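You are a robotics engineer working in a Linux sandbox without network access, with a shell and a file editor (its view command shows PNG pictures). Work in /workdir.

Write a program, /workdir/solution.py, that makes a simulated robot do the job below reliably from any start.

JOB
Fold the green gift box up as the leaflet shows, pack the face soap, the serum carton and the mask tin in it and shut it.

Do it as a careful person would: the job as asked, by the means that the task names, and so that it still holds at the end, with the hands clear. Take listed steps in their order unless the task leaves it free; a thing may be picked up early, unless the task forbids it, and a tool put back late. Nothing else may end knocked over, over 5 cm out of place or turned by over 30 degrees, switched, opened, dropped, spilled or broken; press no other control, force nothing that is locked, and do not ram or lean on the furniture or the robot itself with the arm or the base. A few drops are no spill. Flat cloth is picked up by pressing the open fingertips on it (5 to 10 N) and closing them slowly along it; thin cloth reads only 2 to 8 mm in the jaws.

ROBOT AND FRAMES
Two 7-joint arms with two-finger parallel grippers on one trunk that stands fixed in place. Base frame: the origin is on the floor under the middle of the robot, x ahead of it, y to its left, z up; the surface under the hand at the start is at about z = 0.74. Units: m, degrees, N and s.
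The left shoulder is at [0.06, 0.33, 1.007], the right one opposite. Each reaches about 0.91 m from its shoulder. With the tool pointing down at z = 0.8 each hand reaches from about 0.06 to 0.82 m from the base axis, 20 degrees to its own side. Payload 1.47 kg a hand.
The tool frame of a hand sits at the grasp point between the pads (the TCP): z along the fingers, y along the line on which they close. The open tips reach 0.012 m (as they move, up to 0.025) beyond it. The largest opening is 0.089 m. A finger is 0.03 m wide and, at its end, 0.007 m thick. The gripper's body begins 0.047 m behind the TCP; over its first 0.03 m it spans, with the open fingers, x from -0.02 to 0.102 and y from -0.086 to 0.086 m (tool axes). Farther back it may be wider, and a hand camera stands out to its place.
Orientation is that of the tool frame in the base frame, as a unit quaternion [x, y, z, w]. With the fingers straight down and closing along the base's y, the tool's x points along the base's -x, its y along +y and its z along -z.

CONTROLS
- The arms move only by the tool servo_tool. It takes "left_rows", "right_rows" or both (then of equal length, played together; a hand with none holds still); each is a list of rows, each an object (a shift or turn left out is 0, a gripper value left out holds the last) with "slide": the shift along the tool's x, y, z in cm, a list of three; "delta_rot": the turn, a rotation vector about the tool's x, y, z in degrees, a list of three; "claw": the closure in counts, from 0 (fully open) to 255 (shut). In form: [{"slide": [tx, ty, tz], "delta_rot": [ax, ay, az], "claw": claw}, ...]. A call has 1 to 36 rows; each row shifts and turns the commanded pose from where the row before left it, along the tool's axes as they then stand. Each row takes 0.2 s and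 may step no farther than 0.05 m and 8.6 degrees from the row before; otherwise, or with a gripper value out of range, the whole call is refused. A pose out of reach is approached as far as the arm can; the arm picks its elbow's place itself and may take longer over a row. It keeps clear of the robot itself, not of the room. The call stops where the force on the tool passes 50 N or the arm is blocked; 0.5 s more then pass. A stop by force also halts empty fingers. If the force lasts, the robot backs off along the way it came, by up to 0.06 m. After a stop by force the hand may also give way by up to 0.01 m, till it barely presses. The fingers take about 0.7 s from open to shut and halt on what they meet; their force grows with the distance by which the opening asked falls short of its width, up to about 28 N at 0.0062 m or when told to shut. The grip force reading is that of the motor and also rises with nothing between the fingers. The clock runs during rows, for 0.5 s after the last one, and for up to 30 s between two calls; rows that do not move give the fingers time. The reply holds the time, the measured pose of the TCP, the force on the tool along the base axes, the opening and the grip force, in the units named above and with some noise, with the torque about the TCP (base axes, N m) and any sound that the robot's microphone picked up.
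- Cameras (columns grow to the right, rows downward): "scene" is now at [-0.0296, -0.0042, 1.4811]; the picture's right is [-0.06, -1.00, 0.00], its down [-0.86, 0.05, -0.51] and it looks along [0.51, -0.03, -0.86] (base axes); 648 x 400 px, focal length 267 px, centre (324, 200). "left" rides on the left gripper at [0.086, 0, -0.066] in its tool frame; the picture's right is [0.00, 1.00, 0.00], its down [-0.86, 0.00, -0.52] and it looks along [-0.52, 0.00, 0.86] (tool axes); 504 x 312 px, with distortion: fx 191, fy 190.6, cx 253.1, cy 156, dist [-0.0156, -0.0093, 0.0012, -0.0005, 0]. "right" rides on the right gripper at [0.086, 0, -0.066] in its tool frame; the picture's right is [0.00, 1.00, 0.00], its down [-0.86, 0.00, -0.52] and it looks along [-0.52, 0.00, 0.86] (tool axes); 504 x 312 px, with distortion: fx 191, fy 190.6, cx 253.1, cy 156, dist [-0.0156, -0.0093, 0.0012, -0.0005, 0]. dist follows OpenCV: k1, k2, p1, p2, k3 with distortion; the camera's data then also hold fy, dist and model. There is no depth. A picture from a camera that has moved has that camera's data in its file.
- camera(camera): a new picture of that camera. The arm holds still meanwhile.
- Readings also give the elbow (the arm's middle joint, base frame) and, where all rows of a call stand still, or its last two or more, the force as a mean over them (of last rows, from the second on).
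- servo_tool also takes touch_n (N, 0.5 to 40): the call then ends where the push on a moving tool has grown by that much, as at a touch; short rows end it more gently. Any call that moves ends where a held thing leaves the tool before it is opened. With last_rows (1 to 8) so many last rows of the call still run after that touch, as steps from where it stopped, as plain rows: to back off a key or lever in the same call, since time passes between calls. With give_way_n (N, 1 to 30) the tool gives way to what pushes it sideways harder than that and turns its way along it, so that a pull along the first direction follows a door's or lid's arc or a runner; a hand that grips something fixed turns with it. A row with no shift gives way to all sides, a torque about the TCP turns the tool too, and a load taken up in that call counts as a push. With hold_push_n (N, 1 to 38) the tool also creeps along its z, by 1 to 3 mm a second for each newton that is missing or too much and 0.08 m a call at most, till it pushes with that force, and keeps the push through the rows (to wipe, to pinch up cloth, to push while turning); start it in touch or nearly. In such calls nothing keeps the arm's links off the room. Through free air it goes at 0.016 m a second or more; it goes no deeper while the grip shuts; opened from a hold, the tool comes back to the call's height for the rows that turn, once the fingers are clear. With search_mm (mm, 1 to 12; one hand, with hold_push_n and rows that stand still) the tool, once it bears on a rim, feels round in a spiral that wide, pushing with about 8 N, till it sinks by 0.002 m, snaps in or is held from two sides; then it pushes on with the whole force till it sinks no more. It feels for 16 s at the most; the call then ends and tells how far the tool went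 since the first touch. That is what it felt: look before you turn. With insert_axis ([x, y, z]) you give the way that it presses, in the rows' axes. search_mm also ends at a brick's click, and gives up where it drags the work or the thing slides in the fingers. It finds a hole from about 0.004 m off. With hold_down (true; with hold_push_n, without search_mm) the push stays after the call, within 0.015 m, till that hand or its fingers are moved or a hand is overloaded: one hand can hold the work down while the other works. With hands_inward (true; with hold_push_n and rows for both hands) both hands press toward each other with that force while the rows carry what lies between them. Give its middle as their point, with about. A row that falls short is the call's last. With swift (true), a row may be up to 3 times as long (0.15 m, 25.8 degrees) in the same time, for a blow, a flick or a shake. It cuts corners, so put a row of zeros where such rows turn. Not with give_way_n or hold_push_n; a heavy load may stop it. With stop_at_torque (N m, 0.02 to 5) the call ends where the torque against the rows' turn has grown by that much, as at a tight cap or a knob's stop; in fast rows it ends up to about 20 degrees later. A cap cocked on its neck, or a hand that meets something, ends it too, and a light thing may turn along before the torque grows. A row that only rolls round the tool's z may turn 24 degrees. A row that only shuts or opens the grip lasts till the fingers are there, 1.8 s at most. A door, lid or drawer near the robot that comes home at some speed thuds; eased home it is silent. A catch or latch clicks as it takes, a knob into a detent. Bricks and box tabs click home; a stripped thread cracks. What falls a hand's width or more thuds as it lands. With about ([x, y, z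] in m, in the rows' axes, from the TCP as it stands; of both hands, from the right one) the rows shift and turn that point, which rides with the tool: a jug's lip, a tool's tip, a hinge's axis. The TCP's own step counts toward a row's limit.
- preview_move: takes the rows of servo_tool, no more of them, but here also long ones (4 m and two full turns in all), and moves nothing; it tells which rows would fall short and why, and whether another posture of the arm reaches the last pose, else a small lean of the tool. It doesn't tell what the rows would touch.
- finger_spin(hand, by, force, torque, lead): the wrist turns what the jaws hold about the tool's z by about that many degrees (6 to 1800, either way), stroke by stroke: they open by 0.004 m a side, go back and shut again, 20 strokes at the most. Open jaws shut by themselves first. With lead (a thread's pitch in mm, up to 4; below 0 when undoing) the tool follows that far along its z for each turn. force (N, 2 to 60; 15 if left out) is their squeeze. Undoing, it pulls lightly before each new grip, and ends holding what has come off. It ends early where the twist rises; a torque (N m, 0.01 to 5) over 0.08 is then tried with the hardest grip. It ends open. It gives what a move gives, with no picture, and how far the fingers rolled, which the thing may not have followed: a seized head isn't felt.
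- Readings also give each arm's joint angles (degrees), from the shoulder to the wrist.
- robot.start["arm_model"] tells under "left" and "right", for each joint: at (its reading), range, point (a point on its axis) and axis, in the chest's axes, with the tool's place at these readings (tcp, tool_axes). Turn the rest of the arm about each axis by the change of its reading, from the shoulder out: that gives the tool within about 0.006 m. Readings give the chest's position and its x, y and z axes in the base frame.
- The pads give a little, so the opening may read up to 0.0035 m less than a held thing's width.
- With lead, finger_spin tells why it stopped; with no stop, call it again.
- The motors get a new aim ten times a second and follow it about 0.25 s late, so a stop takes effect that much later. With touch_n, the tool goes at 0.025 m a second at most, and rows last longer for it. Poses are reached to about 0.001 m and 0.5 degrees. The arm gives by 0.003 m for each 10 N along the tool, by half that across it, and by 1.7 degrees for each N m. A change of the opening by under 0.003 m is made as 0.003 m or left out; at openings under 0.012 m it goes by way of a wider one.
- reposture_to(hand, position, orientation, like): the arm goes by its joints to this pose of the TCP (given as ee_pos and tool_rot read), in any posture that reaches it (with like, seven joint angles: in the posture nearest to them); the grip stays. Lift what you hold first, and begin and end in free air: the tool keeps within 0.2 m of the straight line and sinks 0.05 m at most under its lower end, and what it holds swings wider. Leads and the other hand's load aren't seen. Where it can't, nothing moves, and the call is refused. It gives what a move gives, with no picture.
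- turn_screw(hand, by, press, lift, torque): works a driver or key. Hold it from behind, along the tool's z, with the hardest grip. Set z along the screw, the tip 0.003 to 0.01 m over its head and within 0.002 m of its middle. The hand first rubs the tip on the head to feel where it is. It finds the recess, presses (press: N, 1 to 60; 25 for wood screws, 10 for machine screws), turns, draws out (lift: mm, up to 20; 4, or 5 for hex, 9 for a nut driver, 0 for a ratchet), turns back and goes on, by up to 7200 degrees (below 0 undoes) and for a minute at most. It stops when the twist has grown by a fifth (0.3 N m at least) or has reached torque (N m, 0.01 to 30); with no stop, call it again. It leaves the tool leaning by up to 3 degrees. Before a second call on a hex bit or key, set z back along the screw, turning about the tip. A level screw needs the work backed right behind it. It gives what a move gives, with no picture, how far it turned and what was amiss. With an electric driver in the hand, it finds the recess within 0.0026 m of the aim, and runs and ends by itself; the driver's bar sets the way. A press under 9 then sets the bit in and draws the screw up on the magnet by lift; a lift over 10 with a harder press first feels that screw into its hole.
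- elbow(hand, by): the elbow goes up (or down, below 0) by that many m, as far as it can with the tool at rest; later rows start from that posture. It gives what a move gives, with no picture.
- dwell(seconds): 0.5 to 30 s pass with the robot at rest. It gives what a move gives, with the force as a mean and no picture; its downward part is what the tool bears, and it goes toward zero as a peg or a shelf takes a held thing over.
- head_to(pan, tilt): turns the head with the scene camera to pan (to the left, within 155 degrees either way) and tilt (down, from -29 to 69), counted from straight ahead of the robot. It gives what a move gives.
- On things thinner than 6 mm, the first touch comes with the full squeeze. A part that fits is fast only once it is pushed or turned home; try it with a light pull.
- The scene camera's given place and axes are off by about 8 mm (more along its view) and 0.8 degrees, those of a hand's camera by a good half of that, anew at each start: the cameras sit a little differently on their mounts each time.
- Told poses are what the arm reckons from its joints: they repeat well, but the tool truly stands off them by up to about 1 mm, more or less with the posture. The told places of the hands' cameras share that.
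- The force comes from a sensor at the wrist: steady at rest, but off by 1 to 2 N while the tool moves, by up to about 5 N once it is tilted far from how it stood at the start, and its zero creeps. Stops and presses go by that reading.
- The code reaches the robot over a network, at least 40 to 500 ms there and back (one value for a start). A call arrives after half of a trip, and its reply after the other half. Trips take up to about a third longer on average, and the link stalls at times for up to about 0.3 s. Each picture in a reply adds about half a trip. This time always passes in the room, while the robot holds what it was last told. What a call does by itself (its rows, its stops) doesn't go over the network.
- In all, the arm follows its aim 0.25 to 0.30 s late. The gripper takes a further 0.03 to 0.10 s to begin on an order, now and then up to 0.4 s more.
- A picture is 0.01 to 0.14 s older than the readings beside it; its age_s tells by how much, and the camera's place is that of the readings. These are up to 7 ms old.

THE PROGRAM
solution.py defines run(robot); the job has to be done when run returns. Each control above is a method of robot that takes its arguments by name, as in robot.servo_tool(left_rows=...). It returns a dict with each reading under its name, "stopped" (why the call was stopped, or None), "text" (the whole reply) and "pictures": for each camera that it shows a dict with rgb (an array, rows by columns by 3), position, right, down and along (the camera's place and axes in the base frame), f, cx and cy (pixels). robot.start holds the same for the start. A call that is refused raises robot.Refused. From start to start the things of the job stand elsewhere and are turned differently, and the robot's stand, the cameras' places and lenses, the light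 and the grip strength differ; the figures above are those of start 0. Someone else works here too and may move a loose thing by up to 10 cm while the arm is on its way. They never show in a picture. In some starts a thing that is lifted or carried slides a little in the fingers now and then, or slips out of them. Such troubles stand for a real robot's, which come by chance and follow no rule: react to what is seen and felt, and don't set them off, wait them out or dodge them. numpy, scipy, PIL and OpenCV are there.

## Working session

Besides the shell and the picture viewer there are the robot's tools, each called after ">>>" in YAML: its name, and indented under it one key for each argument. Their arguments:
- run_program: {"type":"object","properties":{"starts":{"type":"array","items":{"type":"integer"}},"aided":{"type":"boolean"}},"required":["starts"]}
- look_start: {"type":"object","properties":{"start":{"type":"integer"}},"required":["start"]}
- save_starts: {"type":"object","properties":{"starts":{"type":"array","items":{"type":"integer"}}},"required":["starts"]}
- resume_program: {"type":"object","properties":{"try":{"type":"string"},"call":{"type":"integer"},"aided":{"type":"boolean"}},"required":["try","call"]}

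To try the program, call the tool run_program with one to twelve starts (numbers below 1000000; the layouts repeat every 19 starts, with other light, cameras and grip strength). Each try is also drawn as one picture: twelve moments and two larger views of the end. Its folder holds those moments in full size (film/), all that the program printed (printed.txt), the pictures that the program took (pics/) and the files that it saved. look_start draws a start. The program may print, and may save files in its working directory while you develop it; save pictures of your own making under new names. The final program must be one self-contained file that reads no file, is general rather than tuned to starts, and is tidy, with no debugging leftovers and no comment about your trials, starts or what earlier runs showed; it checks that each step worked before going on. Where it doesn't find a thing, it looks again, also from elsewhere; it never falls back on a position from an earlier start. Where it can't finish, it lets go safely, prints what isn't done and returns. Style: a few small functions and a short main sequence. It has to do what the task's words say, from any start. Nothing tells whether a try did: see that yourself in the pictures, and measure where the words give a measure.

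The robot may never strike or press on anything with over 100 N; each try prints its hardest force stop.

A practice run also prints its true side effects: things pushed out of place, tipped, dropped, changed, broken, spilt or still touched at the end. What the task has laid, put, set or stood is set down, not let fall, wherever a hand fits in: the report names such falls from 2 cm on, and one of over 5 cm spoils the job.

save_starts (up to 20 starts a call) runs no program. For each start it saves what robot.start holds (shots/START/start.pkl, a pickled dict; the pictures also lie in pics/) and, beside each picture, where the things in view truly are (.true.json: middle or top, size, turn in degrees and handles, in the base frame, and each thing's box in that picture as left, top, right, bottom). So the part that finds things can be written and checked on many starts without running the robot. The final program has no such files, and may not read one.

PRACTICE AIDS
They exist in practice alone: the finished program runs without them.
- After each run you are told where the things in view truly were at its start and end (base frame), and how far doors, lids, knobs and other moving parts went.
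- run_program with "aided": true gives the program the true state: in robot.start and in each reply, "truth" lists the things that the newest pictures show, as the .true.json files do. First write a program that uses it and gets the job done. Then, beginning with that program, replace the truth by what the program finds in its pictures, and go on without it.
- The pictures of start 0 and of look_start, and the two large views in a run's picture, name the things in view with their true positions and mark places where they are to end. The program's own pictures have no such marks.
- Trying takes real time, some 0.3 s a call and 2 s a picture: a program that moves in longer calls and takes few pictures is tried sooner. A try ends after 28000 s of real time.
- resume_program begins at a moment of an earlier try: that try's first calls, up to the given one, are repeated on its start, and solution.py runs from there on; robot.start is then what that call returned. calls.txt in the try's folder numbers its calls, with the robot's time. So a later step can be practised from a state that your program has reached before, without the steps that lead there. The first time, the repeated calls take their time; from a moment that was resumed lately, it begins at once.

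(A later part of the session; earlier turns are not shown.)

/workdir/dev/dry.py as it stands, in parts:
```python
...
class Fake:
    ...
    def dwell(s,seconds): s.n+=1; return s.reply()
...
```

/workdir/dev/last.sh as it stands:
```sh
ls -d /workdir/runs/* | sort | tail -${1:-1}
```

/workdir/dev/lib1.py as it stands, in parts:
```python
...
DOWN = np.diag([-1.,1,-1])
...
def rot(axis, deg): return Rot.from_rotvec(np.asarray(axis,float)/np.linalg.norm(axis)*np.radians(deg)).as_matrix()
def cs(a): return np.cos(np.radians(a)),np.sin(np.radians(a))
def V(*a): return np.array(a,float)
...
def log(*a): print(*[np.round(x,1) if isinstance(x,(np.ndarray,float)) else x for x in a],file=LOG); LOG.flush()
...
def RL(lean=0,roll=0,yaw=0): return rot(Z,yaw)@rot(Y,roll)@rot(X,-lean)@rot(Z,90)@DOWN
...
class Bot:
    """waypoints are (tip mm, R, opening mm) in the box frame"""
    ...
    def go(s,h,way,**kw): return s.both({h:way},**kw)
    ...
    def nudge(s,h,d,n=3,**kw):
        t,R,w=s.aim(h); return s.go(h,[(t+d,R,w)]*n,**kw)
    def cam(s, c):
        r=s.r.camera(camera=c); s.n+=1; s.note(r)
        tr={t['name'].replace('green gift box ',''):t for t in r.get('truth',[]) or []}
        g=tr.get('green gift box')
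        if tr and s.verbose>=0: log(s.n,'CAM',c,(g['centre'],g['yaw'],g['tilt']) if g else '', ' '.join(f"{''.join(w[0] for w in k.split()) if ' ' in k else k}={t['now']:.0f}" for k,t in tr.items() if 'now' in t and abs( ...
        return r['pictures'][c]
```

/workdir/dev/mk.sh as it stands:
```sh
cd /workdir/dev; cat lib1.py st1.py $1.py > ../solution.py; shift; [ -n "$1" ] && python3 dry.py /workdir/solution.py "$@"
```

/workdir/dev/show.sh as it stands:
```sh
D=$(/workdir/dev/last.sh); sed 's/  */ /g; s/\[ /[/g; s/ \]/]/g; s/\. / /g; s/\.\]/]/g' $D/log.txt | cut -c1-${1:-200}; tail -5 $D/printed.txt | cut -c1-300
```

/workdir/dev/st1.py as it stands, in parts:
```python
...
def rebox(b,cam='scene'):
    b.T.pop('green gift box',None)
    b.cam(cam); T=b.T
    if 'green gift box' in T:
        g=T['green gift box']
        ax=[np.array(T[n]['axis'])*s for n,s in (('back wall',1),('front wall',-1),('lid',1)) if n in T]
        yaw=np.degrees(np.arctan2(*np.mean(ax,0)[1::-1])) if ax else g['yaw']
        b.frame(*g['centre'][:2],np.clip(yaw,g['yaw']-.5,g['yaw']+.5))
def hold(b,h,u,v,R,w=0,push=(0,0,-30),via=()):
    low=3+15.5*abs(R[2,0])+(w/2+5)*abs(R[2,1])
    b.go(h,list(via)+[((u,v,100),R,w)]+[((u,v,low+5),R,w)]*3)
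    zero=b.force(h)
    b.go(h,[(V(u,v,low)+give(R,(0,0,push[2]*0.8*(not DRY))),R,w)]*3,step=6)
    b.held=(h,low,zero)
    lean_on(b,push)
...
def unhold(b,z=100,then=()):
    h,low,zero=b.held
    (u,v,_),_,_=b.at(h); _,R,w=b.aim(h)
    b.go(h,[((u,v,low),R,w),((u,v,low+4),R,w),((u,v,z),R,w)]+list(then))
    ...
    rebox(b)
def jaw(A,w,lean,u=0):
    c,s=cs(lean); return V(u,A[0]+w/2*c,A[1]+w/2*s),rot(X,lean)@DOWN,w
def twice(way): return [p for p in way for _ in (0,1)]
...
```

>>> resume_program:
  try: "027_start0"
  call: 50
  aided: true

```text
start 0: the program ran to its end; ended at 194 s after 44 calls; force stops 0; side effects: giftbox is still touched; picture: runs/030_start0/film.png
truly, at the start (base frame, m): green gift box middle [0.404, 0.169, 0.741], turned 0.0 degrees; face soap middle [0.313, -0.203, 0.754], turned -78.0 degrees; green gift box inside top [0.404, 0.171, 0.743], turned 0.0 degrees; serum carton middle [0.398, -0.194, 0.755], turned -89.0 degrees; mask tin middle [0.482, -0.184, 0.754], turned -84.0 degrees; gift box leaflet middle [0.73, 0.128, 0.873], turned -95.0 degrees; green gift box right side middle [0.526, 0.168, 0.741], turned to 0.0 degrees (shut 90.0, open 0.0); green gift box right back ear middle [0.527, 0.28, 0.741], turned to 0.0 degrees (shut 90.0, open 0.0); green gift box right front ear middle [0.525, 0.056, 0.741], turned to -0.0 degrees (shut 90.0, open 0.0); green gift box back wall middle [0.405, 0.281, 0.741], turned to -0.0 degrees (shut 90.0, open 0.0); white goods tray middle [0.398, -0.194, 0.745], turned -84.0 degrees; green gift box right lid wing middle [0.518, 0.391, 0.741], turned to 0.0 degrees (shut 90.0, open 0.0); green gift box front wall middle [0.403, 0.057, 0.741], turned to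 -0.0 degrees (shut 90.0, open 0.0); green gift box lid middle [0.406, 0.388, 0.741], turned to 0.0 degrees (shut 90.0, open 0.0); green gift box wall top middle [0.403, 0.028, 0.741], turned to -0.0 degrees (shut 90.0, open 0.0); towel middle [0.622, -0.438, 0.761], its own corners [[0.533, -0.406, 0.743], [0.656, -0.481, 0.743], [0.767, -0.458, 0.743], [0.54, -0.37, 0.743]], 26% lying open
truly, at the end (base frame, m): green gift box middle [0.404, 0.169, 0.741], turned 0.0 degrees; face soap middle [0.313, -0.203, 0.754], turned -78.0 degrees; green gift box inside top [0.404, 0.17, 0.743], turned 0.0 degrees; serum carton middle [0.398, -0.194, 0.755], turned -89.0 degrees; mask tin middle [0.482, -0.184, 0.754], turned -84.0 degrees; green gift box back wall middle [0.404, 0.281, 0.742], turned to 0.4 degrees (shut 90.0, open 0.0); green gift box inner wall middle [0.404, 0.067, 0.804], turned to 71.0 degrees (shut 90.0, open 0.0); green gift box right back ear middle [0.473, 0.253, 0.768], turned to 87.6 degrees (shut 90.0, open 0.0); green gift box left back ear middle [0.336, 0.252, 0.768], turned to 90.0 degrees (shut 90.0, open 0.0); green gift box wall top middle [0.404, 0.049, 0.785], turned to 17.8 degrees (shut 90.0, open 0.0); green gift box front wall middle [0.404, 0.066, 0.762], turned to 51.5 degrees (shut 90.0, open 0.0); green gift box right front ear middle [0.472, 0.085, 0.768], turned to 88.5 degrees (shut 90.0, open 0.0); green gift box left front ear middle [0.336, 0.085, 0.768], turned to 88.9 degrees (shut 90.0, open 0.0); green gift box right side middle [0.501, 0.169, 0.767], turned to 88.6 degrees (shut 90.0, open 0.0); green gift box left side middle [0.307, 0.169, 0.767], turned to 88.6 degrees (shut 90.0, open 0.0); green gift box lid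 middle [0.404, 0.388, 0.742], turned to -0.4 degrees (shut 90.0, open 0.0)
truly, parts that move: green gift box right side turns from 90 (shut) to 0 (open) degrees: 0 at the start, 0 to 88.6 on the way, 88.6 at the end; green gift box right back ear turns from 90 (shut) to 0 (open) degrees: 0 at the start, 0 to 87.7 on the way, 87.6 at the end; green gift box right front ear turns from 90 (shut) to 0 (open) degrees: -0 at the start, -38.4 to 157.5 on the way, 88.5 at the end; green gift box back wall turns from 90 (shut) to 0 (open) degrees: -0 at the start, -0 to 0.4 on the way, 0.4 at the end; green gift box right lid wing turns from 90 (shut) to 0 (open) degrees: 0 at the start, 0 to 0 on the way, 0 at the end; green gift box front wall turns from 90 (shut) to 0 (open) degrees: -0 at the start, -0 to 90.5 on the way, 51.5 at the end; green gift box lid turns from 90 (shut) to 0 (open) degrees: 0 at the start, -0.4 to 0 on the way, -0.4 at the end; green gift box wall top turns from 90 (shut) to 0 (open) degrees: -0 at the start, -0 to 39.1 on the way, 17.8 at the end
```

```bash
cd /workdir/dev; sh show.sh
```

```text
1 CAM scene ([0.406, 0.168, 0.741], 0.0, 0) lbe=90 ls=87 rs=87 lfe=-35 rfe=-38 rbe=88
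 RESYNC right [-5.9 -4 -20.7]
5 CAM scene ([0.404, 0.167, 0.742], 0.0, 0) rfe=-38 lfe=-35 rbe=88
13 CAM scene ([0.404, 0.167, 0.741], 0.0, 0) rfe=157 rs=88 rbe=88 lbe=90 ls=87 lfe=-35
15 CAM scene ([0.404, 0.167, 0.741], 0.0, 0) rbe=88 lbe=90 rfe=88 rs=88 ls=87 lfe=-35
19 CAM scene ([0.404, 0.167, 0.741], 0.0, 0) lfe=159 ls=87 rbe=88 lbe=90 rs=88 rfe=88
21 CAM scene ([0.404, 0.167, 0.741], 0.0, 0) rbe=88 lbe=90 lfe=90 rs=88 ls=87 rfe=88
24 R [0.2 -218 8.1] e [0.1 0.5 2] F [-0.2 0.1 0] w 0.0 
25 R [-0.3 -218.1 1.3] e [-0.4 0.4 1.7] F [-0.2 0.3 0.2] w 0.0 
26 R [-0.2 -218.2 1] e [-0.3 0.3 2.9] F [-0.7 -0.7 3.8] w 0.0 
27 R [0.2 -207.7 1.3] e [0.3 -9.3 2.8] F [-3.3 -18.4 11.6] w 0.0 
 engaged [57 -0.1] d -2.7 c 9.9 z -2.6
28 R [0.1 -199.2 31.6] e [0.2 -6.9 -0.4] F [-0.9 -12.5 3.5] w 0.0 
 lifted [48.5 30.2] [-0.7 -12.6 3.5]
29 R [0.4 -47.6 36.9] e [0.3 2.4 3.9] F [0.5 1.6 4.3] w 0.0 
30 CAM right ([0.405, 0.169, 0.741], 0.0, 0) iw=109 wt=24 fw=86 rbe=88 lbe=90 lfe=89 rfe=89 ls=87 rs=88
31 R [0.2 -169.1 110.8] e [0.1 0.9 0.9] F [0.2 0.6 -1.2] w 0.0 
32 CAM scene ([0.405, 0.169, 0.741], 0.0, 0) rbe=88 lbe=90 iw=56 wt=10 rs=88 ls=87 fw=45 lfe=89 rfe=88
33 R [1 -126.3 55.5] e [1 -0.1 1.1] F [0.4 0 -1] w 74.0 
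34 R [0.9 -64 55.2] e [0.9 -0.5 1.8] F [-0.3 -4.3 1.4] w 74.8 
35 CAM right ([0.405, 0.168, 0.741], 0.0, 0) iw=56 wt=10 fw=89 rbe=88 lbe=90 rfe=90 lfe=90 rs=88 ls=87
36 R [1.3 -67.5 38.6] e [1.2 -1.3 3.7] F [-0.1 -5.7 3.8] w 55.9 
37 CAM right ([0.405, 0.168, 0.741], 0.0, 0) wt=15 iw=81 fw=90 rbe=88 lbe=90 rfe=90 lfe=90 rs=88 ls=87
38 R [0.4 -71 31] e [0.4 0.6 2.1] F [-0.6 -0.7 0.8] w 34.8 
 38 stopped in row 6 (right hand): the held thing left the tool; the commanded pose is now the measured one
39 L [-0.2 56.4 10.4] e [4.8 2.7 8.7] F [-1.4 4.6 29.8] w 0.0 
39 R [0.4 -70.9 30.2] e [0.4 0.7 1.3] F [-0.5 -1 3.3] w 34.8 
40 CAM right ([0.404, 0.17, 0.741], 0.0, 0) wt=18 iw=112 fw=89 rbe=88 lbe=90 rfe=90 lfe=90 rs=88 ls=87
41 R [0.3 -80.5 27.1] e [0.2 2.6 -0.2] F [0.4 6 0.2] w 14.5 
42 CAM right ([0.404, 0.169, 0.741], 0.0, 0) wt=39 iw=128 fw=90 rbe=88 lbe=90 rfe=90 lfe=90 rs=88 ls=88
43 R [0.5 -83.7 99.2] e [0.5 -0.5 -0.7] F [-0.3 0.3 0.1] w 29.6 
44 CAM scene ([0.404, 0.169, 0.741], 0.0, 0) iw=71 rbe=88 lbe=90 wt=18 fw=52 rfe=88 lfe=89 rs=89 ls=89
```

```bash
cd /workdir/dev; cat > e20.py <<'E'
def run(robot):
    b = Bot(robot); rebox(b,'right'); b.verbose=1
    b.go('right',twice([jaw((-88.5,z),w,l) for z,w,l in((19,34,16),(17,30,8),(16,26,0))]))
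    b.cam('right')
    b.go('right',[((0,-82,16),DOWN,0)]*6); log(b.last['right_grasp_force']); b.cam('right')
    robot.dwell(seconds=4); b.cam('right')
    for z in (13,10,7):
        b.go('right',[((0,-83,z),DOWN,0)]*3); b.cam('right')
    robot.dwell(seconds=4); b.cam('right')
    b.go('right',[((0,-83.2,9),DOWN,24)]*4); b.cam('right')
    b.go('right',[((0,-83.2,100),DOWN,24)])
    rebox(b)
E
sh mk.sh e20; sed -n 86,94p ../runs/030_start0/calls.txt
```

```text
86 183.5 s servo_tool
87 183.6 s camera
88 186.4 s servo_tool
89 187.3 s servo_tool
90 187.5 s camera
91 190.4 s servo_tool
92 190.5 s camera
93 193.4 s servo_tool
94 193.6 s camera
```

>>> resume_program:
  try: "030_start0"
  call: 90
  aided: true

```text
start 0: the program ran to its end; ended at 213 s after 20 calls; force stops 0; side effects: giftbox is still touched; picture: runs/031_start0/film.png
truly, at the start (base frame, m): green gift box middle [0.404, 0.169, 0.741], turned 0.0 degrees; face soap middle [0.313, -0.203, 0.754], turned -78.0 degrees; green gift box inside top [0.404, 0.171, 0.743], turned 0.0 degrees; serum carton middle [0.398, -0.194, 0.755], turned -89.0 degrees; mask tin middle [0.482, -0.184, 0.754], turned -84.0 degrees; gift box leaflet middle [0.73, 0.128, 0.873], turned -95.0 degrees; green gift box right side middle [0.526, 0.168, 0.741], turned to 0.0 degrees (shut 90.0, open 0.0); green gift box right back ear middle [0.527, 0.28, 0.741], turned to 0.0 degrees (shut 90.0, open 0.0); green gift box right front ear middle [0.525, 0.056, 0.741], turned to -0.0 degrees (shut 90.0, open 0.0); green gift box back wall middle [0.405, 0.281, 0.741], turned to -0.0 degrees (shut 90.0, open 0.0); white goods tray middle [0.398, -0.194, 0.745], turned -84.0 degrees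; green gift box right lid wing middle [0.518, 0.391, 0.741], turned to 0.0 degrees (shut 90.0, open 0.0); green gift box front wall middle [0.403, 0.057, 0.741], turned to -0.0 degrees (shut 90.0, open 0.0); green gift box lid middle [0.406, 0.388, 0.741], turned to 0.0 degrees (shut 90.0, open 0.0); green gift box wall top middle [0.403, 0.028, 0.741], turned to -0.0 degrees (shut 90.0, open 0.0); towel middle [0.622, -0.438, 0.761], its own corners [[0.533, -0.406, 0.743], [0.656, -0.481, 0.743], [0.767, -0.458, 0.743], [0.54, -0.37, 0.743]], 26% lying open
truly, at the end (base frame, m): green gift box middle [0.406, 0.167, 0.741], turned 0.0 degrees; face soap middle [0.313, -0.203, 0.754], turned -78.0 degrees; green gift box inside top [0.406, 0.168, 0.743], turned 0.0 degrees; serum carton middle [0.398, -0.194, 0.755], turned -89.0 degrees; mask tin middle [0.482, -0.184, 0.754], turned -84.0 degrees; green gift box back wall middle [0.406, 0.279, 0.741], turned to 0.0 degrees (shut 90.0, open 0.0); green gift box left back ear middle [0.337, 0.25, 0.767], turned to 89.8 degrees (shut 90.0, open 0.0); green gift box inner wall middle [0.406, 0.072, 0.797], turned to 74.0 degrees (shut 90.0, open 0.0); green gift box right back ear middle [0.474, 0.251, 0.767], turned to 87.4 degrees (shut 90.0, open 0.0); green gift box wall top middle [0.406, 0.048, 0.785], turned to 33.9 degrees (shut 90.0, open 0.0); green gift box front wall middle [0.406, 0.064, 0.762], turned to 52.2 degrees (shut 90.0, open 0.0); green gift box left front ear middle [0.339, 0.083, 0.768], turned to 89.0 degrees (shut 90.0, open 0.0); green gift box right front ear middle [0.474, 0.083, 0.768], turned to 88.5 degrees (shut 90.0, open 0.0); green gift box left side middle [0.309, 0.166,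 0.767], turned to 89.0 degrees (shut 90.0, open 0.0); green gift box right side middle [0.503, 0.167, 0.767], turned to 89.0 degrees (shut 90.0, open 0.0); green gift box lid middle [0.405, 0.386, 0.742], turned to -0.0 degrees (shut 90.0, open 0.0)
truly, parts that move: green gift box right side turns from 90 (shut) to 0 (open) degrees: 0 at the start, 0 to 89 on the way, 89 at the end; green gift box right back ear turns from 90 (shut) to 0 (open) degrees: 0 at the start, 0 to 87.7 on the way, 87.4 at the end; green gift box right front ear turns from 90 (shut) to 0 (open) degrees: -0 at the start, -38.4 to 157.5 on the way, 88.5 at the end; green gift box back wall turns from 90 (shut) to 0 (open) degrees: -0 at the start, -0 to 0.3 on the way, 0 at the end; green gift box right lid wing turns from 90 (shut) to 0 (open) degrees: 0 at the start, 0 to 0 on the way, 0 at the end; green gift box front wall turns from 90 (shut) to 0 (open) degrees: -0 at the start, -0 to 90.6 on the way, 52.2 at the end; green gift box lid turns from 90 (shut) to 0 (open) degrees: 0 at the start, -0.3 to 0 on the way, -0 at the end; green gift box wall top turns from 90 (shut) to 0 (open) degrees: -0 at the start, -0 to 60 on the way, 33.9 at the end
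```

```bash
cd /workdir/dev; sh show.sh
```

```text
1 CAM right ([0.404, 0.17, 0.741], 0.0, 0) wt=18 iw=112 fw=89 rbe=88 lbe=90 rfe=90 lfe=90 rs=88 ls=87
2 R [-0.7 -75.9 14.8] e [-0.7 -0.4 -1.2] F [-0.2 1.5 1.2] w 26.9 
 2 stopped in row 6 (right hand): the held thing left the tool; the commanded pose is now the measured one
3 L [1.1 55.4 11] e [0.5 -0.2 0.5] F [-1.6 0.7 4.6] w 0.0 
3 R [0.2 -75.4 15.1] e [0.2 0.2 -1] F [-0.6 -1 -0.5] w 27.2 
4 CAM right ([0.405, 0.169, 0.742], 0.0, 0) iw=130 fw=90 wt=24 lfe=90 rbe=88 lbe=90 rfe=90 rs=88 ls=88
5 R [0.7 -83.6 14.6] e [0.6 -1.4 -0.8] F [-0.6 -2.7 0.4] w 11.2 
25.4
6 CAM right ([0.405, 0.169, 0.741], 0.0, 0) iw=124 fw=91 wt=53 lfe=90 rfe=90 rbe=88 lbe=90 rs=89 ls=89
7 CAM right ([0.406, 0.169, 0.741], 0.0, 0) iw=121 fw=90 wt=59 lfe=90 rfe=90 rbe=88 lbe=90 rs=89 ls=89
8 R [1 -83.8 14.5] e [0.9 -0.6 2.1] F [-2 -4.6 6.7] w 9.2 
9 CAM right ([0.406, 0.169, 0.741], 0.0, 0) iw=120 fw=90 wt=59 lfe=90 rfe=90 rbe=88 lbe=90 rs=89 ls=89
10 R [1.1 -83.7 14.5] e [1 -0.5 5.1] F [-3.7 -7.3 12.9] w 9.2 
11 CAM right ([0.406, 0.169, 0.741], 0.0, 0) iw=120 fw=90 wt=59 lfe=90 rfe=90 rbe=88 lbe=90 rs=89 ls=89
12 R [1.1 -83.6 14.4] e [1 -0.4 8] F [-3.7 -9.8 18.7] w 9.2 
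13 CAM right ([0.406, 0.17, 0.741], 0.0, 0) iw=120 fw=90 wt=60 lfe=90 rfe=90 rbe=88 lbe=90 rs=89 ls=89
14 CAM right ([0.406, 0.17, 0.741], 0.0, 0) iw=120 fw=90 wt=60 lfe=90 rfe=90 rbe=88 lbe=90 rs=89 ls=89
15 R [0.5 -82.3 8.5] e [0.5 0.8 -0.6] F [-0.4 1.8 1] w 24.5 
16 CAM right ([0.406, 0.169, 0.741], 0.0, 0) iw=116 fw=90 wt=51 lfe=90 rbe=88 lbe=90 rfe=90 rs=89 ls=89
17 R [-0 -82.6 99.7] e [0 0.5 -0.4] F [-0.2 0.4 -0.1] w 24.5 
18 CAM scene ([0.406, 0.167, 0.741], 0.0, 0) lbe=90 iw=74 rbe=87 wt=34 fw=52 lfe=89 rfe=88 ls=89 rs=89
```

```bash
cd /workdir/dev; cat > e20.py <<'E'
def run(robot):
    b = Bot(robot); rebox(b,'right'); b.verbose=1
    b.go('right',twice([jaw((-88.5,z),w,l) for z,w,l in((19,34,16),(17,30,8),(16,26,0))]))
    b.go('right',[((0,-82,16),DOWN,0)]*6); b.cam('right')
    b.nudge('left',V(0,0,25)); b.nudge('left',V(0,0,50))
    Q=rot(Y,-20)@DOWN
    b.go('right',[((0,-82.5,16),DOWN,16)]*3+[((-35,-82.5,18),Q,16)]+[((-35,-83,18),Q,0)]*5); b.cam('right')
    P=rot(Y,25)@RL(0)
    b.go('left',[((60,20,130),P,0),((45,-82,100),P,0),((45,-82,66),P,0),((45,-82,66),P,0)])
    for z in (60,56,52):
        b.go('left',[((45,-82,z),P,0)]*3); b.cam('right')
    b.go('right',[((-35,-82.5,18),Q,13)]*4); b.cam('right')
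    for z in (50,48,46,44,43):
        if not b.go('left',[((45,-82,z),P,0)]*3): break
        b.cam('right')
    robot.dwell(seconds=4); b.cam('right')
    b.go('left',[((45,-82,100),P,0)]); b.cam('right')
    b.go('right',[((-35,-83,18),Q,30)]*3+[((-60,-83.2,100),Q,30)])
    rebox(b)
E
sh mk.sh e20
```

```text
(no output)
```

>>> resume_program:
  try: "030_start0"
  call: 90
  aided: true

```text
start 0: the program ran to its end; ended at 228 s after 33 calls; force stops 0; side effects: giftbox front is still touched; giftbox inner is still touched; giftbox right side is still touched; picture: runs/032_start0/film.png
truly, at the start (base frame, m): green gift box middle [0.404, 0.169, 0.741], turned 0.0 degrees; face soap middle [0.313, -0.203, 0.754], turned -78.0 degrees; green gift box inside top [0.404, 0.171, 0.743], turned 0.0 degrees; serum carton middle [0.398, -0.194, 0.755], turned -89.0 degrees; mask tin middle [0.482, -0.184, 0.754], turned -84.0 degrees; gift box leaflet middle [0.73, 0.128, 0.873], turned -95.0 degrees; green gift box right side middle [0.526, 0.168, 0.741], turned to 0.0 degrees (shut 90.0, open 0.0); green gift box right back ear middle [0.527, 0.28, 0.741], turned to 0.0 degrees (shut 90.0, open 0.0); green gift box right front ear middle [0.525, 0.056, 0.741], turned to -0.0 degrees (shut 90.0, open 0.0); green gift box back wall middle [0.405, 0.281, 0.741], turned to -0.0 degrees (shut 90.0, open 0.0); white goods tray middle [0.398, -0.194, 0.745], turned -84.0 degrees; green gift box right lid wing middle [0.518, 0.391, 0.741], turned to 0.0 degrees (shut 90.0, open 0.0); green gift box front wall middle [0.403, 0.057, 0.741], turned to -0.0 degrees (shut 90.0, open 0.0); green gift box lid middle [0.406, 0.388, 0.741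], turned to 0.0 degrees (shut 90.0, open 0.0); green gift box wall top middle [0.403, 0.028, 0.741], turned to -0.0 degrees (shut 90.0, open 0.0); towel middle [0.622, -0.438, 0.761], its own corners [[0.533, -0.406, 0.743], [0.656, -0.481, 0.743], [0.767, -0.458, 0.743], [0.54, -0.37, 0.743]], 26% lying open
truly, at the end (base frame, m): green gift box middle [0.344, 0.154, 0.794], turned -2.0 degrees; face soap middle [0.313, -0.203, 0.754], turned -78.0 degrees; green gift box inside top [0.344, 0.156, 0.795], turned -2.0 degrees; serum carton middle [0.398, -0.194, 0.755], turned -89.0 degrees; mask tin middle [0.482, -0.184, 0.754], turned -84.0 degrees; green gift box wall top middle [0.346, 0.078, 0.864], turned to 48.4 degrees (shut 90.0, open 0.0); green gift box inner wall middle [0.345, 0.093, 0.843], turned to 95.3 degrees (shut 90.0, open 0.0); green gift box front wall middle [0.344, 0.072, 0.836], turned to 86.0 degrees (shut 90.0, open 0.0); green gift box left front ear middle [0.277, 0.079, 0.84], turned to 89.3 degrees (shut 90.0, open 0.0); green gift box right side middle [0.442, 0.156, 0.813], turned to 90.5 degrees (shut 90.0, open 0.0); green gift box left side middle [0.249, 0.162, 0.826], turned to 89.0 degrees (shut 90.0, open 0.0); green gift box right back ear middle [0.414, 0.24, 0.798], turned to 87.1 degrees (shut 90.0, open 0.0); green gift box left back ear middle [0.279, 0.243, 0.808], turned to 89.5 degrees (shut 90.0, open 0.0); green gift box back wall middle [0.346, 0.264, 0.773], turned to 2.3 degrees (shut 90.0, open 0.0); gift box leaflet middle [0.73, 0.128, 0.873], turned -95.0 degrees; green gift box lid middle [0.348, 0.37, 0.76], turned to 2.4 degrees (shut 90.0, open 0.0)
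truly, parts that move: green gift box right side turns from 90 (shut) to 0 (open) degrees: 0 at the start, 0 to 90.5 on the way, 90.5 at the end; green gift box right back ear turns from 90 (shut) to 0 (open) degrees: 0 at the start, 0 to 87.6 on the way, 87.1 at the end; green gift box right front ear turns from 90 (shut) to 0 (open) degrees: -0 at the start, -0 to -0 on the way, -0 at the end; green gift box back wall turns from 90 (shut) to 0 (open) degrees: -0 at the start, -1.3 to 2.3 on the way, 2.3 at the end; green gift box right lid wing turns from 90 (shut) to 0 (open) degrees: 0 at the start, 0 to 0 on the way, 0 at the end; green gift box front wall turns from 90 (shut) to 0 (open) degrees: -0 at the start, -0 to 90.6 on the way, 86 at the end; green gift box lid turns from 90 (shut) to 0 (open) degrees: 0 at the start, -0.2 to 2.4 on the way, 2.4 at the end; green gift box wall top turns from 90 (shut) to 0 (open) degrees: -0 at the start, -0 to 69.9 on the way, 48.4 at the end
```

```bash
cd /workdir/dev; sh show.sh | sed 's/[lr][bf]e=[0-9]* *//g'
```

```text
1 CAM right ([0.404, 0.17, 0.741], 0.0, 0) wt=18 iw=112 fw=89 rs=88 ls=87
2 R [0.1 -75.1 15.8] e [0.1 0.4 -0.2] F [0.6 2.8 3.1] w 26.4 
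3 R [-0 -83.5 13.8] e [-0.1 -1.4 -1.6] F [0.8 0.2 3.1] w 10.4 
4 CAM right ([0.404, 0.169, 0.741], 0.0, 0) iw=124 fw=91 wt=55 rs=89 ls=89
5 L [-3.7 52.9 25.9] e [-4.1 -2.7 -9.8] F [-0.1 0.1 -0.6] w 0.0 
 RESYNC left [-4.1 -2.7 -9.8]
6 L [-4.2 53.1 75.9] e [-0.5 0.2 0] F [-0.2 -0.1 -0.5] w 0.0 
7 R [-35 -84.3 15.6] e [-0.2 -1.3 -1.8] F [-0.6 0.7 -0.3] w 9.2 
8 CAM right ([0.369, 0.169, 0.742], 0.0, 0) iw=121 fw=90 wt=58 bw=-1 rs=89 ls=89
9 L [44.7 -82.4 66.1] e [-0.3 -0.3 0.1] F [-0.3 0.1 -0.2] w 0.0 
10 L [45 -82.8 60.9] e [0 -0.7 0.9] F [-0.1 0.2 -0.2] w 0.0 
11 CAM right ([0.37, 0.169, 0.742], 0.0, 0) iw=121 fw=90 wt=59 rs=89 ls=89 bw=-1
12 L [45.3 -82.7 58.1] e [0.3 -0.6 2.1] F [-0.7 0.6 3.2] w 0.0 
13 CAM right ([0.37, 0.169, 0.742], 0.0, 0) iw=120 fw=90 wt=59 rs=89 ls=89 bw=-1
14 L [45.4 -83.2 57.3] e [0.4 -1.1 5.3] F [-2.6 0.9 10.1] w 0.0 
15 CAM right ([0.37, 0.169, 0.742], 0.0, 0) iw=120 fw=90 wt=59 rs=89 ls=89 bw=-1
16 R [-35.3 -83.9 16.5] e [-0.3 -1.4 -1.6] F [-0.3 -0.7 -0.4] w 12.1 
17 CAM right ([0.369, 0.168, 0.742], 0.0, 0) iw=117 fw=90 wt=59 rs=89 ls=89 
18 L [45.9 -83.5 57.2] e [0.8 -1.4 7.2] F [-3 2.1 15.3] w 0.0 
19 CAM right ([0.369, 0.168, 0.742], 0.0, 0) iw=117 fw=90 wt=59 rs=89 ls=89 bw=-1
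20 L [46 -83.9 57.1] e [1 -1.8 9.1] F [-3.1 3 17.8] w 0.0 
21 CAM right ([0.37, 0.168, 0.743], 0.0, 1) iw=116 fw=90 wt=60 rs=89 ls=89 bw=-1
22 L [45.9 -83.5 56.1] e [0.9 -1.4 10.1] F [-4.1 3.1 20.3] w 0.0 
23 CAM right ([0.37, 0.169, 0.742], 0.0, 1) iw=107 fw=90 wt=70 rs=89 ls=89 bw=-1
24 L [46.1 -84 56] e [1.1 -1.9 12] F [-5.3 4.8 24.3] w 0.0 
25 CAM right ([0.37, 0.169, 0.743], 0.0, 1) iw=107 fw=90 wt=70 rs=89 ls=89 bw=-1
26 L [46.5 -84.1 55.8] e [1.5 -2 12.8] F [-4.4 3.8 26] w 0.0 
27 CAM right ([0.371, 0.169, 0.743], 0.0, 1) iw=107 fw=90 wt=70 rs=89 ls=89 bw=-1
28 CAM right ([0.371, 0.169, 0.743], -1.0, 1) iw=107 fw=90 wt=70 rs=89 ls=89 bw=-1
29 L [45.6 -82.1 100.9] e [0.5 0 0.9] F [0.2 -0.1 0] w 0.0 
30 CAM right ([0.37, 0.169, 0.741], 0.0, 0) iw=110 wt=66 fw=90 ls=89 rs=89 
31 R [-60.3 -84.2 98.3] e [-0.4 -0.9 -1.8] F [-0.5 0.6 -1.2] w 29.9 
32 CAM scene ([0.344, 0.154, 0.794], -2.0, 12) wt=48 iw=95 fw=86 rs=90 ls=89 bw=2 lid=2
```

```bash
cd /workdir/dev; python3 - <<'E'
s=open('st1.py').read()
a=s.index("def jaw(")
s=s[:a]+'''def jaw(A,w,lean,u=-25,roll=0):
    c,s=cs(lean); return V(u,A[0]+w/2*c,A[1]+w/2*s),rot(Y,roll)@rot(X,lean)@DOWN,w
def twice(way): return [p for p in way for _ in (0,1)]
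def roll_front(b):
    b.go('right',[jaw((-195,50),74,50),jaw((-150,26),74,50)])
    b.go('right',[jaw((-110,25),74,50),jaw((-87,25),74,50)],step=12)
    b.go('right',twice([jaw((-87.5,z),w,l,roll=r) for z,w,l,r in((23,70,50,0),(18,64,46,0),(17,56,40,0),(18,46,33,-3),(19,40,26,-6),(19,34,16,-9),(18,30,8,-12),(18,26,0,-15))]))
    b.cam('right')
    Q=rot(Y,-15)@DOWN
    b.go('right',[((-25,-82.5,17),Q,0)]*6); b.cam('right')
    P=rot(Y,25)@RL(0)
    unhold(b,then=[((50,20,130),P,0),((35,-82,100),P,0),((35,-82,66),P,0)])
    b.go('right',[((-25,-82.5,17),Q,13)]*3); b.cam('right')
    b.go('left',[((35,-82,44),P,0)]*3,step=5); b.cam('right')
    for w in (0,13,0):
        b.go('right',[((-25,-82.5,17),Q,w)]*3); b.cam('right')
        b.nudge('left',V(0,0,-2))
    b.go('left',[((35,-82,100),P,0)]); b.cam('right')
    b.go('right',[((-25,-83,17),Q,30)]*3+[((-25,-83.2,100),Q,30)])
    rebox(b)
'''
open('st1.py','w').write(s)
E
cat > e20.py <<'E'
def run(robot):
    b = Bot(robot); rebox(b); b.verbose=1
    b.nudge('left',V(0,0,25)); b.nudge('left',V(0,0,10)); rebox(b)
    hold(b,'left',0,55,RL(35),push=(0,0,-20))
    roll_front(b)
E
sh mk.sh e20 0
```

```text
0 Llink-Rback 5 @13,14,16,18,20,21,23,24,26,27,29
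```

>>> resume_program:
  try: "030_start0"
  call: 82
  aided: true

```text
start 0: the program ran to its end; ended at 221 s after 33 calls; force stops 0; side effects: giftbox front is still touched; giftbox roll is still touched; giftbox inner is still touched; picture: runs/033_start0/film.png
truly, at the start (base frame, m): green gift box middle [0.404, 0.169, 0.741], turned 0.0 degrees; face soap middle [0.313, -0.203, 0.754], turned -78.0 degrees; green gift box inside top [0.404, 0.171, 0.743], turned 0.0 degrees; serum carton middle [0.398, -0.194, 0.755], turned -89.0 degrees; mask tin middle [0.482, -0.184, 0.754], turned -84.0 degrees; gift box leaflet middle [0.73, 0.128, 0.873], turned -95.0 degrees; green gift box right side middle [0.526, 0.168, 0.741], turned to 0.0 degrees (shut 90.0, open 0.0); green gift box right back ear middle [0.527, 0.28, 0.741], turned to 0.0 degrees (shut 90.0, open 0.0); green gift box right front ear middle [0.525, 0.056, 0.741], turned to -0.0 degrees (shut 90.0, open 0.0); green gift box back wall middle [0.405, 0.281, 0.741], turned to -0.0 degrees (shut 90.0, open 0.0); white goods tray middle [0.398, -0.194, 0.745], turned -84.0 degrees; green gift box right lid wing middle [0.518, 0.391, 0.741], turned to 0.0 degrees (shut 90.0, open 0.0); green gift box front wall middle [0.403, 0.057, 0.741], turned to -0.0 degrees (shut 90.0, open 0.0); green gift box lid middle [0.406, 0.388, 0.741], turned to 0.0 degrees (shut 90.0, open 0.0); green gift box wall top middle [0.403, 0.028, 0.741], turned to -0.0 degrees (shut 90.0, open 0.0); towel middle [0.622, -0.438, 0.761], its own corners [[0.533, -0.406, 0.743], [0.656, -0.481, 0.743], [0.767, -0.458, 0.743], [0.54, -0.37, 0.743]], 26% lying open
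truly, at the end (base frame, m): green gift box middle [0.374, 0.148, 0.8], turned -1.0 degrees; face soap middle [0.313, -0.203, 0.754], turned -78.0 degrees; green gift box inside top [0.374, 0.15, 0.801], turned -1.0 degrees; serum carton middle [0.398, -0.194, 0.755], turned -89.0 degrees; mask tin middle [0.482, -0.184, 0.754], turned -84.0 degrees; green gift box inner wall middle [0.395, 0.082, 0.854], turned to 119.2 degrees (shut 90.0, open 0.0); green gift box wall top middle [0.399, 0.061, 0.863], turned to 4.5 degrees (shut 90.0, open 0.0); green gift box front wall middle [0.388, 0.061, 0.837], turned to 79.2 degrees (shut 90.0, open 0.0); green gift box left front ear middle [0.326, 0.07, 0.86], turned to 89.3 degrees (shut 90.0, open 0.0); green gift box right front ear middle [0.449, 0.068, 0.809], turned to 89.3 degrees (shut 90.0, open 0.0); green gift box right side middle [0.472, 0.151, 0.787], turned to 91.9 degrees (shut 90.0, open 0.0); green gift box left side middle [0.295, 0.153, 0.86], turned to 91.9 degrees (shut 90.0, open 0.0); green gift box left back ear middle [0.317, 0.234, 0.836], turned to 89.9 degrees (shut 90.0, open 0.0); green gift box right back ear middle [0.441, 0.234, 0.785], turned to 87.4 degrees (shut 90.0, open 0.0); green gift box back wall middle [0.37, 0.259, 0.787], turned to 8.4 degrees (shut 90.0, open 0.0); gift box leaflet middle [0.73, 0.128, 0.873], turned -95.0 degrees
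truly, parts that move: green gift box right side turns from 90 (shut) to 0 (open) degrees: 0 at the start, 0 to 92 on the way, 91.9 at the end; green gift box right back ear turns from 90 (shut) to 0 (open) degrees: 0 at the start, 0 to 87.7 on the way, 87.4 at the end; green gift box right front ear turns from 90 (shut) to 0 (open) degrees: -0 at the start, -38.4 to 157.5 on the way, 89.3 at the end; green gift box back wall turns from 90 (shut) to 0 (open) degrees: -0 at the start, -1.4 to 8.9 on the way, 8.4 at the end; green gift box right lid wing turns from 90 (shut) to 0 (open) degrees: 0 at the start, 0 to 0 on the way, 0 at the end; green gift box front wall turns from 90 (shut) to 0 (open) degrees: -0 at the start, -0 to 86 on the way, 79.2 at the end; green gift box lid turns from 90 (shut) to 0 (open) degrees: 0 at the start, -0.3 to 0 on the way, -0.1 at the end; green gift box wall top turns from 90 (shut) to 0 (open) degrees: -0 at the start, -0 to 24 on the way, 4.5 at the end
```

```bash
cd /workdir/dev; sh show.sh | sed 's/[lr][bf]e=[0-9]* *//g'
```

```text
1 CAM scene ([0.405, 0.169, 0.741], 0.0, 0) iw=56 wt=10 rs=88 ls=87 fw=45 
2 L [-4.3 53.8 26.3] e [-3.9 -2.8 -9.4] F [-0.1 -0.3 -0.4] w 0.0 
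 RESYNC left [-3.9 -2.8 -9.4]
3 L [-4.2 53.9 36] e [0.1 0.1 -0.3] F [-0.1 -0.4 -0.5] w 0.0 
4 CAM scene ([0.404, 0.168, 0.741], 0.0, 0) iw=56 wt=10 ls=87 rs=88 fw=45 
5 L [-0.3 55.5 17.1] e [-0.3 0.4 0.2] F [0 -0.2 -0.6] w 0.0 
6 L [-0.2 56.8 10.8] e [-0.2 -1 5.6] F [-4.4 -0.5 18.1] w 0.0 
7 L [-0.3 56.8 10.8] e [2.5 -1.1 6.1] F [0.9 -3.1 16.8] w 0.0 
8 L [-0.2 56.7 10.8] e [2.1 0.1 6.7] F [-2.5 0.1 21.3] w 0.0 
9 L [-0.2 56.8 10.8] e [3.7 0.2 6] F [1.8 -0.3 16.7] w 0.0 
10 R [-25 -126.5 55.6] e [0.1 -0.2 1.1] F [0.2 0.3 -0.4] w 74.5 
11 R [-24.8 -65.2 54.8] e [0.2 -1.6 1.3] F [0.1 -4.1 0.4] w 75.1 
12 R [-23.4 -71.8 24.2] e [2.4 2 4] F [2.6 1.5 1.9] w 49.6 
13 CAM right ([0.402, 0.169, 0.744], -1.0, 1) iw=115 fw=77 wt=7 bw=2 ls=92 rs=92
14 R [-25.5 -74.9 22.9] e [0.1 7 4.1] F [3.3 11.8 -0.4] w 49.6 
15 CAM right ([0.4, 0.165, 0.743], -1.0, 1) iw=115 fw=77 wt=8 bw=1 ls=92 rs=92
16 L [35 -82.5 66] e [-0.1 -0.5 -0] F [-0.1 0.2 0.1] w 0.0 
17 R [-26.1 -82.5 20] e [-0.3 -0.2 0.6] F [-0.3 0.8 0.3] w 49.6 
18 CAM right ([0.398, 0.158, 0.742], 0.0, 0) iw=115 fw=79 wt=8 ls=92 rs=92 
19 L [35.6 -83.8 55.9] e [0.6 -1.6 11.9] F [-5.6 5.8 27.3] w 0.0 
20 CAM right ([0.398, 0.158, 0.742], 0.0, 0) iw=115 fw=79 wt=8 rs=92 ls=92 bw=-1
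21 R [-25.7 -83.7 19] e [-0.2 -1.4 0.2] F [0.8 -2.3 -0.4] w 49.1 
22 CAM right ([0.398, 0.157, 0.742], 0.0, 0) iw=115 fw=79 wt=8 rs=92 ls=92 bw=-1
23 L [35.9 -84.2 55.8] e [1 -1.9 13.7] F [-7.2 6.5 32.2] w 0.0 
24 R [-25.4 -84.3 18.8] e [0.3 -2 -0.6] F [0.6 -3.3 -0.4] w 49.1 
25 CAM right ([0.398, 0.157, 0.742], 0.0, 1) iw=116 fw=79 wt=8 rs=92 ls=92 bw=-1
26 L [36.4 -84.6 55.7] e [1.4 -2.3 15.7] F [-5.9 7.2 34.7] w 0.0 
27 R [-25 -84.7 18.6] e [0.5 -2.4 -0.2] F [1.4 -3.4 -0.5] w 49.1 
28 CAM right ([0.398, 0.157, 0.742], 0.0, 1) iw=116 fw=79 wt=8 rs=92 ls=92 bw=-1
29 L [36.6 -85 55.6] e [1.7 -2.7 17.5] F [-7.5 8.8 39.2] w 0.0 
30 L [34.8 -82.2 100.5] e [-0.2 -0.2 0.5] F [-0.3 0.1 -0.3] w 0.0 
31 CAM right ([0.396, 0.158, 0.742], 1.0, 1) iw=118 fw=80 wt=6 ls=92 rs=92 bw=1
32 R [-26 -86.6 96.9] e [-0.1 -3.4 -3.9] F [0.2 -2.2 -8.7] w 43.5 
33 CAM scene ([0.374, 0.148, 0.8], -1.0, 24) iw=119 wt=4 fw=79 rs=92 ls=92 bw=9
```

```bash
cd /workdir/dev; python3 - <<'E'
s=open('st1.py').read()
a=s.index("def jaw(")
s=s[:a]+'''def jaw(C,w,lean,u=-35):
    c,s=cs(lean); return V(u,C[0]-w/2*c,C[1]-w/2*s),rot(X,lean)@DOWN,w
def twice(way): return [p for p in way for _ in (0,1)]
def roll_front(b):
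    b.go('right',[jaw((-150,100),50,50),jaw((-135,66),50,50)])
    b.go('right',[jaw(C,50,l) for C,l in (((-116,72),50),((-100,77),50),((-83,78),50),((-68,76),50),((-56,70),50),((-53,60),45),((-51,51),41))],step=10)
    b.cam('right')
    way=[]
    for w in (46.5,43,39.5,36,32.5,29,25.5,22,18.5):
        l=np.interp(w,[18,22.4,28.5,37.3,47.4],[0,10,20,30,40]); c,s=cs(l)
        way+=[jaw((-88.5+w*c,18+w*s),w,l)]*2
    b.go('right',way)
    b.cam('right')
    Q=DOWN; u=-35
    b.go('right',[((u,-83,16),Q,0)]*6); b.cam('right')
    P=rot(Z,40)@rot(Y,35)@RL(0)
    unhold(b,then=[((50,20,130),P,0),((45,-81,100),P,0),((45,-81,68),P,0)])
    b.go('right',[((u,-82.5,16),Q,13)]*3); b.cam('right')
    b.go('left',[((45,-81,47),P,0)]*3,step=5); b.cam('right')
    for w in (0,13,0):
        b.go('right',[((u,-82.5,16),Q,w)]*3); b.cam('right')
        b.nudge('left',V(0,0,-2))
    b.go('left',[((45,-81,100),P,0)]); b.cam('right')
    b.go('right',[((u,-83,16),Q,30)]*3+[((u,-83.2,100),Q,30)])
    rebox(b)
'''
open('st1.py','w').write(s)
E
sh mk.sh e20 0
```

```text
0 Lfing-Rback 9 @14,15,28,30; Llink-Rback 5 @14,15,17,19,21,22,24,25,27,28,30; Lbody-Rback 8 @14,15,17,19,21,22,24,25,27,28,30
```

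>>> resume_program:
  try: "030_start0"
  call: 82
  aided: true

```text
start 0: the program ran to its end; ended at 222 s after 32 calls; force stops 0; side effects: none; picture: runs/034_start0/film.png
truly, at the start (base frame, m): green gift box middle [0.404, 0.169, 0.741], turned 0.0 degrees; face soap middle [0.313, -0.203, 0.754], turned -78.0 degrees; green gift box inside top [0.404, 0.171, 0.743], turned 0.0 degrees; serum carton middle [0.398, -0.194, 0.755], turned -89.0 degrees; mask tin middle [0.482, -0.184, 0.754], turned -84.0 degrees; gift box leaflet middle [0.73, 0.128, 0.873], turned -95.0 degrees; green gift box right side middle [0.526, 0.168, 0.741], turned to 0.0 degrees (shut 90.0, open 0.0); green gift box right back ear middle [0.527, 0.28, 0.741], turned to 0.0 degrees (shut 90.0, open 0.0); green gift box right front ear middle [0.525, 0.056, 0.741], turned to -0.0 degrees (shut 90.0, open 0.0); green gift box back wall middle [0.405, 0.281, 0.741], turned to -0.0 degrees (shut 90.0, open 0.0); white goods tray middle [0.398, -0.194, 0.745], turned -84.0 degrees; green gift box right lid wing middle [0.518, 0.391, 0.741], turned to 0.0 degrees (shut 90.0, open 0.0); green gift box front wall middle [0.403, 0.057, 0.741], turned to -0.0 degrees (shut 90.0, open 0.0); green gift box lid middle [0.406, 0.388, 0.741], turned to 0.0 degrees (shut 90.0, open 0.0); green gift box wall top middle [0.403, 0.028, 0.741], turned to -0.0 degrees (shut 90.0, open 0.0); towel middle [0.622, -0.438, 0.761], its own corners [[0.533, -0.406, 0.743], [0.656, -0.481, 0.743], [0.767, -0.458, 0.743], [0.54, -0.37, 0.743]], 26% lying open
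truly, at the end (base frame, m): green gift box middle [0.405, 0.169, 0.742], turned 0.0 degrees; face soap middle [0.313, -0.203, 0.754], turned -78.0 degrees; green gift box inside top [0.405, 0.171, 0.743], turned 0.0 degrees; serum carton middle [0.398, -0.194, 0.755], turned -89.0 degrees; mask tin middle [0.482, -0.184, 0.754], turned -84.0 degrees; green gift box wall top middle [0.405, 0.086, 0.793], turned to 80.3 degrees (shut 90.0, open 0.0); green gift box right front ear middle [0.473, 0.086, 0.768], turned to 89.6 degrees (shut 90.0, open 0.0); green gift box left front ear middle [0.337, 0.085, 0.768], turned to 89.6 degrees (shut 90.0, open 0.0); green gift box inner wall middle [0.405, 0.089, 0.769], turned to 98.8 degrees (shut 90.0, open 0.0); green gift box front wall middle [0.405, 0.082, 0.767], turned to 89.5 degrees (shut 90.0, open 0.0); green gift box right side middle [0.502, 0.169, 0.767], turned to 88.9 degrees (shut 90.0, open 0.0); green gift box left side middle [0.308, 0.169, 0.767], turned to 88.9 degrees (shut 90.0, open 0.0); green gift box right back ear middle [0.473, 0.254, 0.768], turned to 87.5 degrees (shut 90.0, open 0.0); green gift box left back ear middle [0.336, 0.252, 0.768], turned to 89.9 degrees (shut 90.0, open 0.0); green gift box back wall middle [0.404, 0.281, 0.742], turned to -0.1 degrees (shut 90.0, open 0.0); gift box leaflet middle [0.73, 0.128, 0.873], turned -95.0 degrees
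truly, parts that move: green gift box right side turns from 90 (shut) to 0 (open) degrees: 0 at the start, 0 to 88.9 on the way, 88.9 at the end; green gift box right back ear turns from 90 (shut) to 0 (open) degrees: 0 at the start, 0 to 87.6 on the way, 87.5 at the end; green gift box right front ear turns from 90 (shut) to 0 (open) degrees: -0 at the start, -0 to 90 on the way, 89.6 at the end; green gift box back wall turns from 90 (shut) to 0 (open) degrees: -0 at the start, -1.8 to 0.3 on the way, -0.1 at the end; green gift box right lid wing turns from 90 (shut) to 0 (open) degrees: 0 at the start, 0 to 0 on the way, 0 at the end; green gift box front wall turns from 90 (shut) to 0 (open) degrees: -0 at the start, -0 to 90.6 on the way, 89.5 at the end; green gift box lid turns from 90 (shut) to 0 (open) degrees: 0 at the start, -0.3 to 0 on the way, -0.1 at the end; green gift box wall top turns from 90 (shut) to 0 (open) degrees: -0 at the start, -0 to 82 on the way, 80.3 at the end
```

```bash
cd /workdir/dev; sh show.sh | sed 's/[lr][bf]e=[0-9]* *//g' | tail -n +10
```

```text
9 R [-35.9 -69.7 36.4] e [-0.8 0.2 1.7] F [0.2 0.1 1.1] w 50.3 
10 CAM right ([0.404, 0.168, 0.741], 0.0, 0) wt=16 iw=86 fw=90 ls=87 rs=88
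11 R [-36.4 -77.8 21.3] e [-1.3 1.4 3.2] F [-1.7 1.9 4] w 20.1 
12 CAM right ([0.404, 0.168, 0.741], 0.0, 0) wt=30 iw=129 fw=90 ls=88 rs=88
13 R [-36.5 -81.8 18.2] e [-1.4 1.3 2.9] F [-1.7 3.3 3.4] w 12.1 
14 CAM right ([0.404, 0.168, 0.741], 0.0, 0) iw=125 wt=52 fw=91 ls=89 rs=89
15 L [44.1 -81.6 68.6] e [-0.8 -0.5 0.5] F [-0.4 -0.2 -0.8] w 0.0 
16 R [-36.6 -82.1 16.7] e [-1.4 0.6 0.7] F [-0.3 -0.1 0.4] w 13.6 
17 CAM right ([0.404, 0.167, 0.742], 0.0, 0) iw=123 wt=49 fw=90 ls=89 rs=89 
18 L [44.7 -81.4 57] e [-0.2 -0.2 9.8] F [-5.6 4.8 21.9] w 0.0 
19 CAM right ([0.404, 0.167, 0.743], 0.0, 1) iw=111 wt=64 fw=90 rs=89 ls=89 bw=-1
20 R [-36.2 -83.5 16.2] e [-1 -1 0.8] F [-0.5 -4.1 0.9] w 9.2 
21 CAM right ([0.405, 0.168, 0.742], 0.0, 0) iw=110 wt=70 fw=90 rs=89 ls=89 
22 L [45.2 -80.5 56.3] e [0.4 0.6 11.1] F [-6.5 8.3 24.8] w 0.0 
23 R [-36 -82.6 16.8] e [-0.8 -0.2 0.8] F [0.8 -1.6 -0.4] w 13.6 
 23 heard: click, click
24 CAM right ([0.406, 0.167, 0.744], -1.0, 2) wt=81 iw=98 fw=90 rs=89 ls=89 bw=-2
25 L [45.7 -82 55.2] e [0.8 -0.8 12] F [-5.1 5.1 26] w 0.0 
26 R [-36 -83.7 16.8] e [-0.8 -1.4 1.4] F [0.9 -3.1 0.2] w 9.5 
27 CAM right ([0.406, 0.167, 0.742], -1.0, 1) wt=82 iw=99 fw=90 rs=89 ls=89 bw=-1
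28 L [46.1 -81 54.8] e [1.2 0.2 13.6] F [-7.1 7.3 31.8] w 0.0 
29 L [44.9 -81.1 101.2] e [-0.1 -0.1 1.2] F [-0.1 -0.1 -0.3] w 0.0 
30 CAM right ([0.405, 0.17, 0.742], 0.0, 0) wt=82 iw=99 fw=90 ls=89 rs=89 
31 R [-36.1 -83.9 100.7] e [-1 -0.8 0.7] F [0 0.2 -0.3] w 30.4 
32 CAM scene ([0.405, 0.169, 0.742], 0.0, 0) wt=80 iw=99 fw=90 rs=89 ls=89 
```

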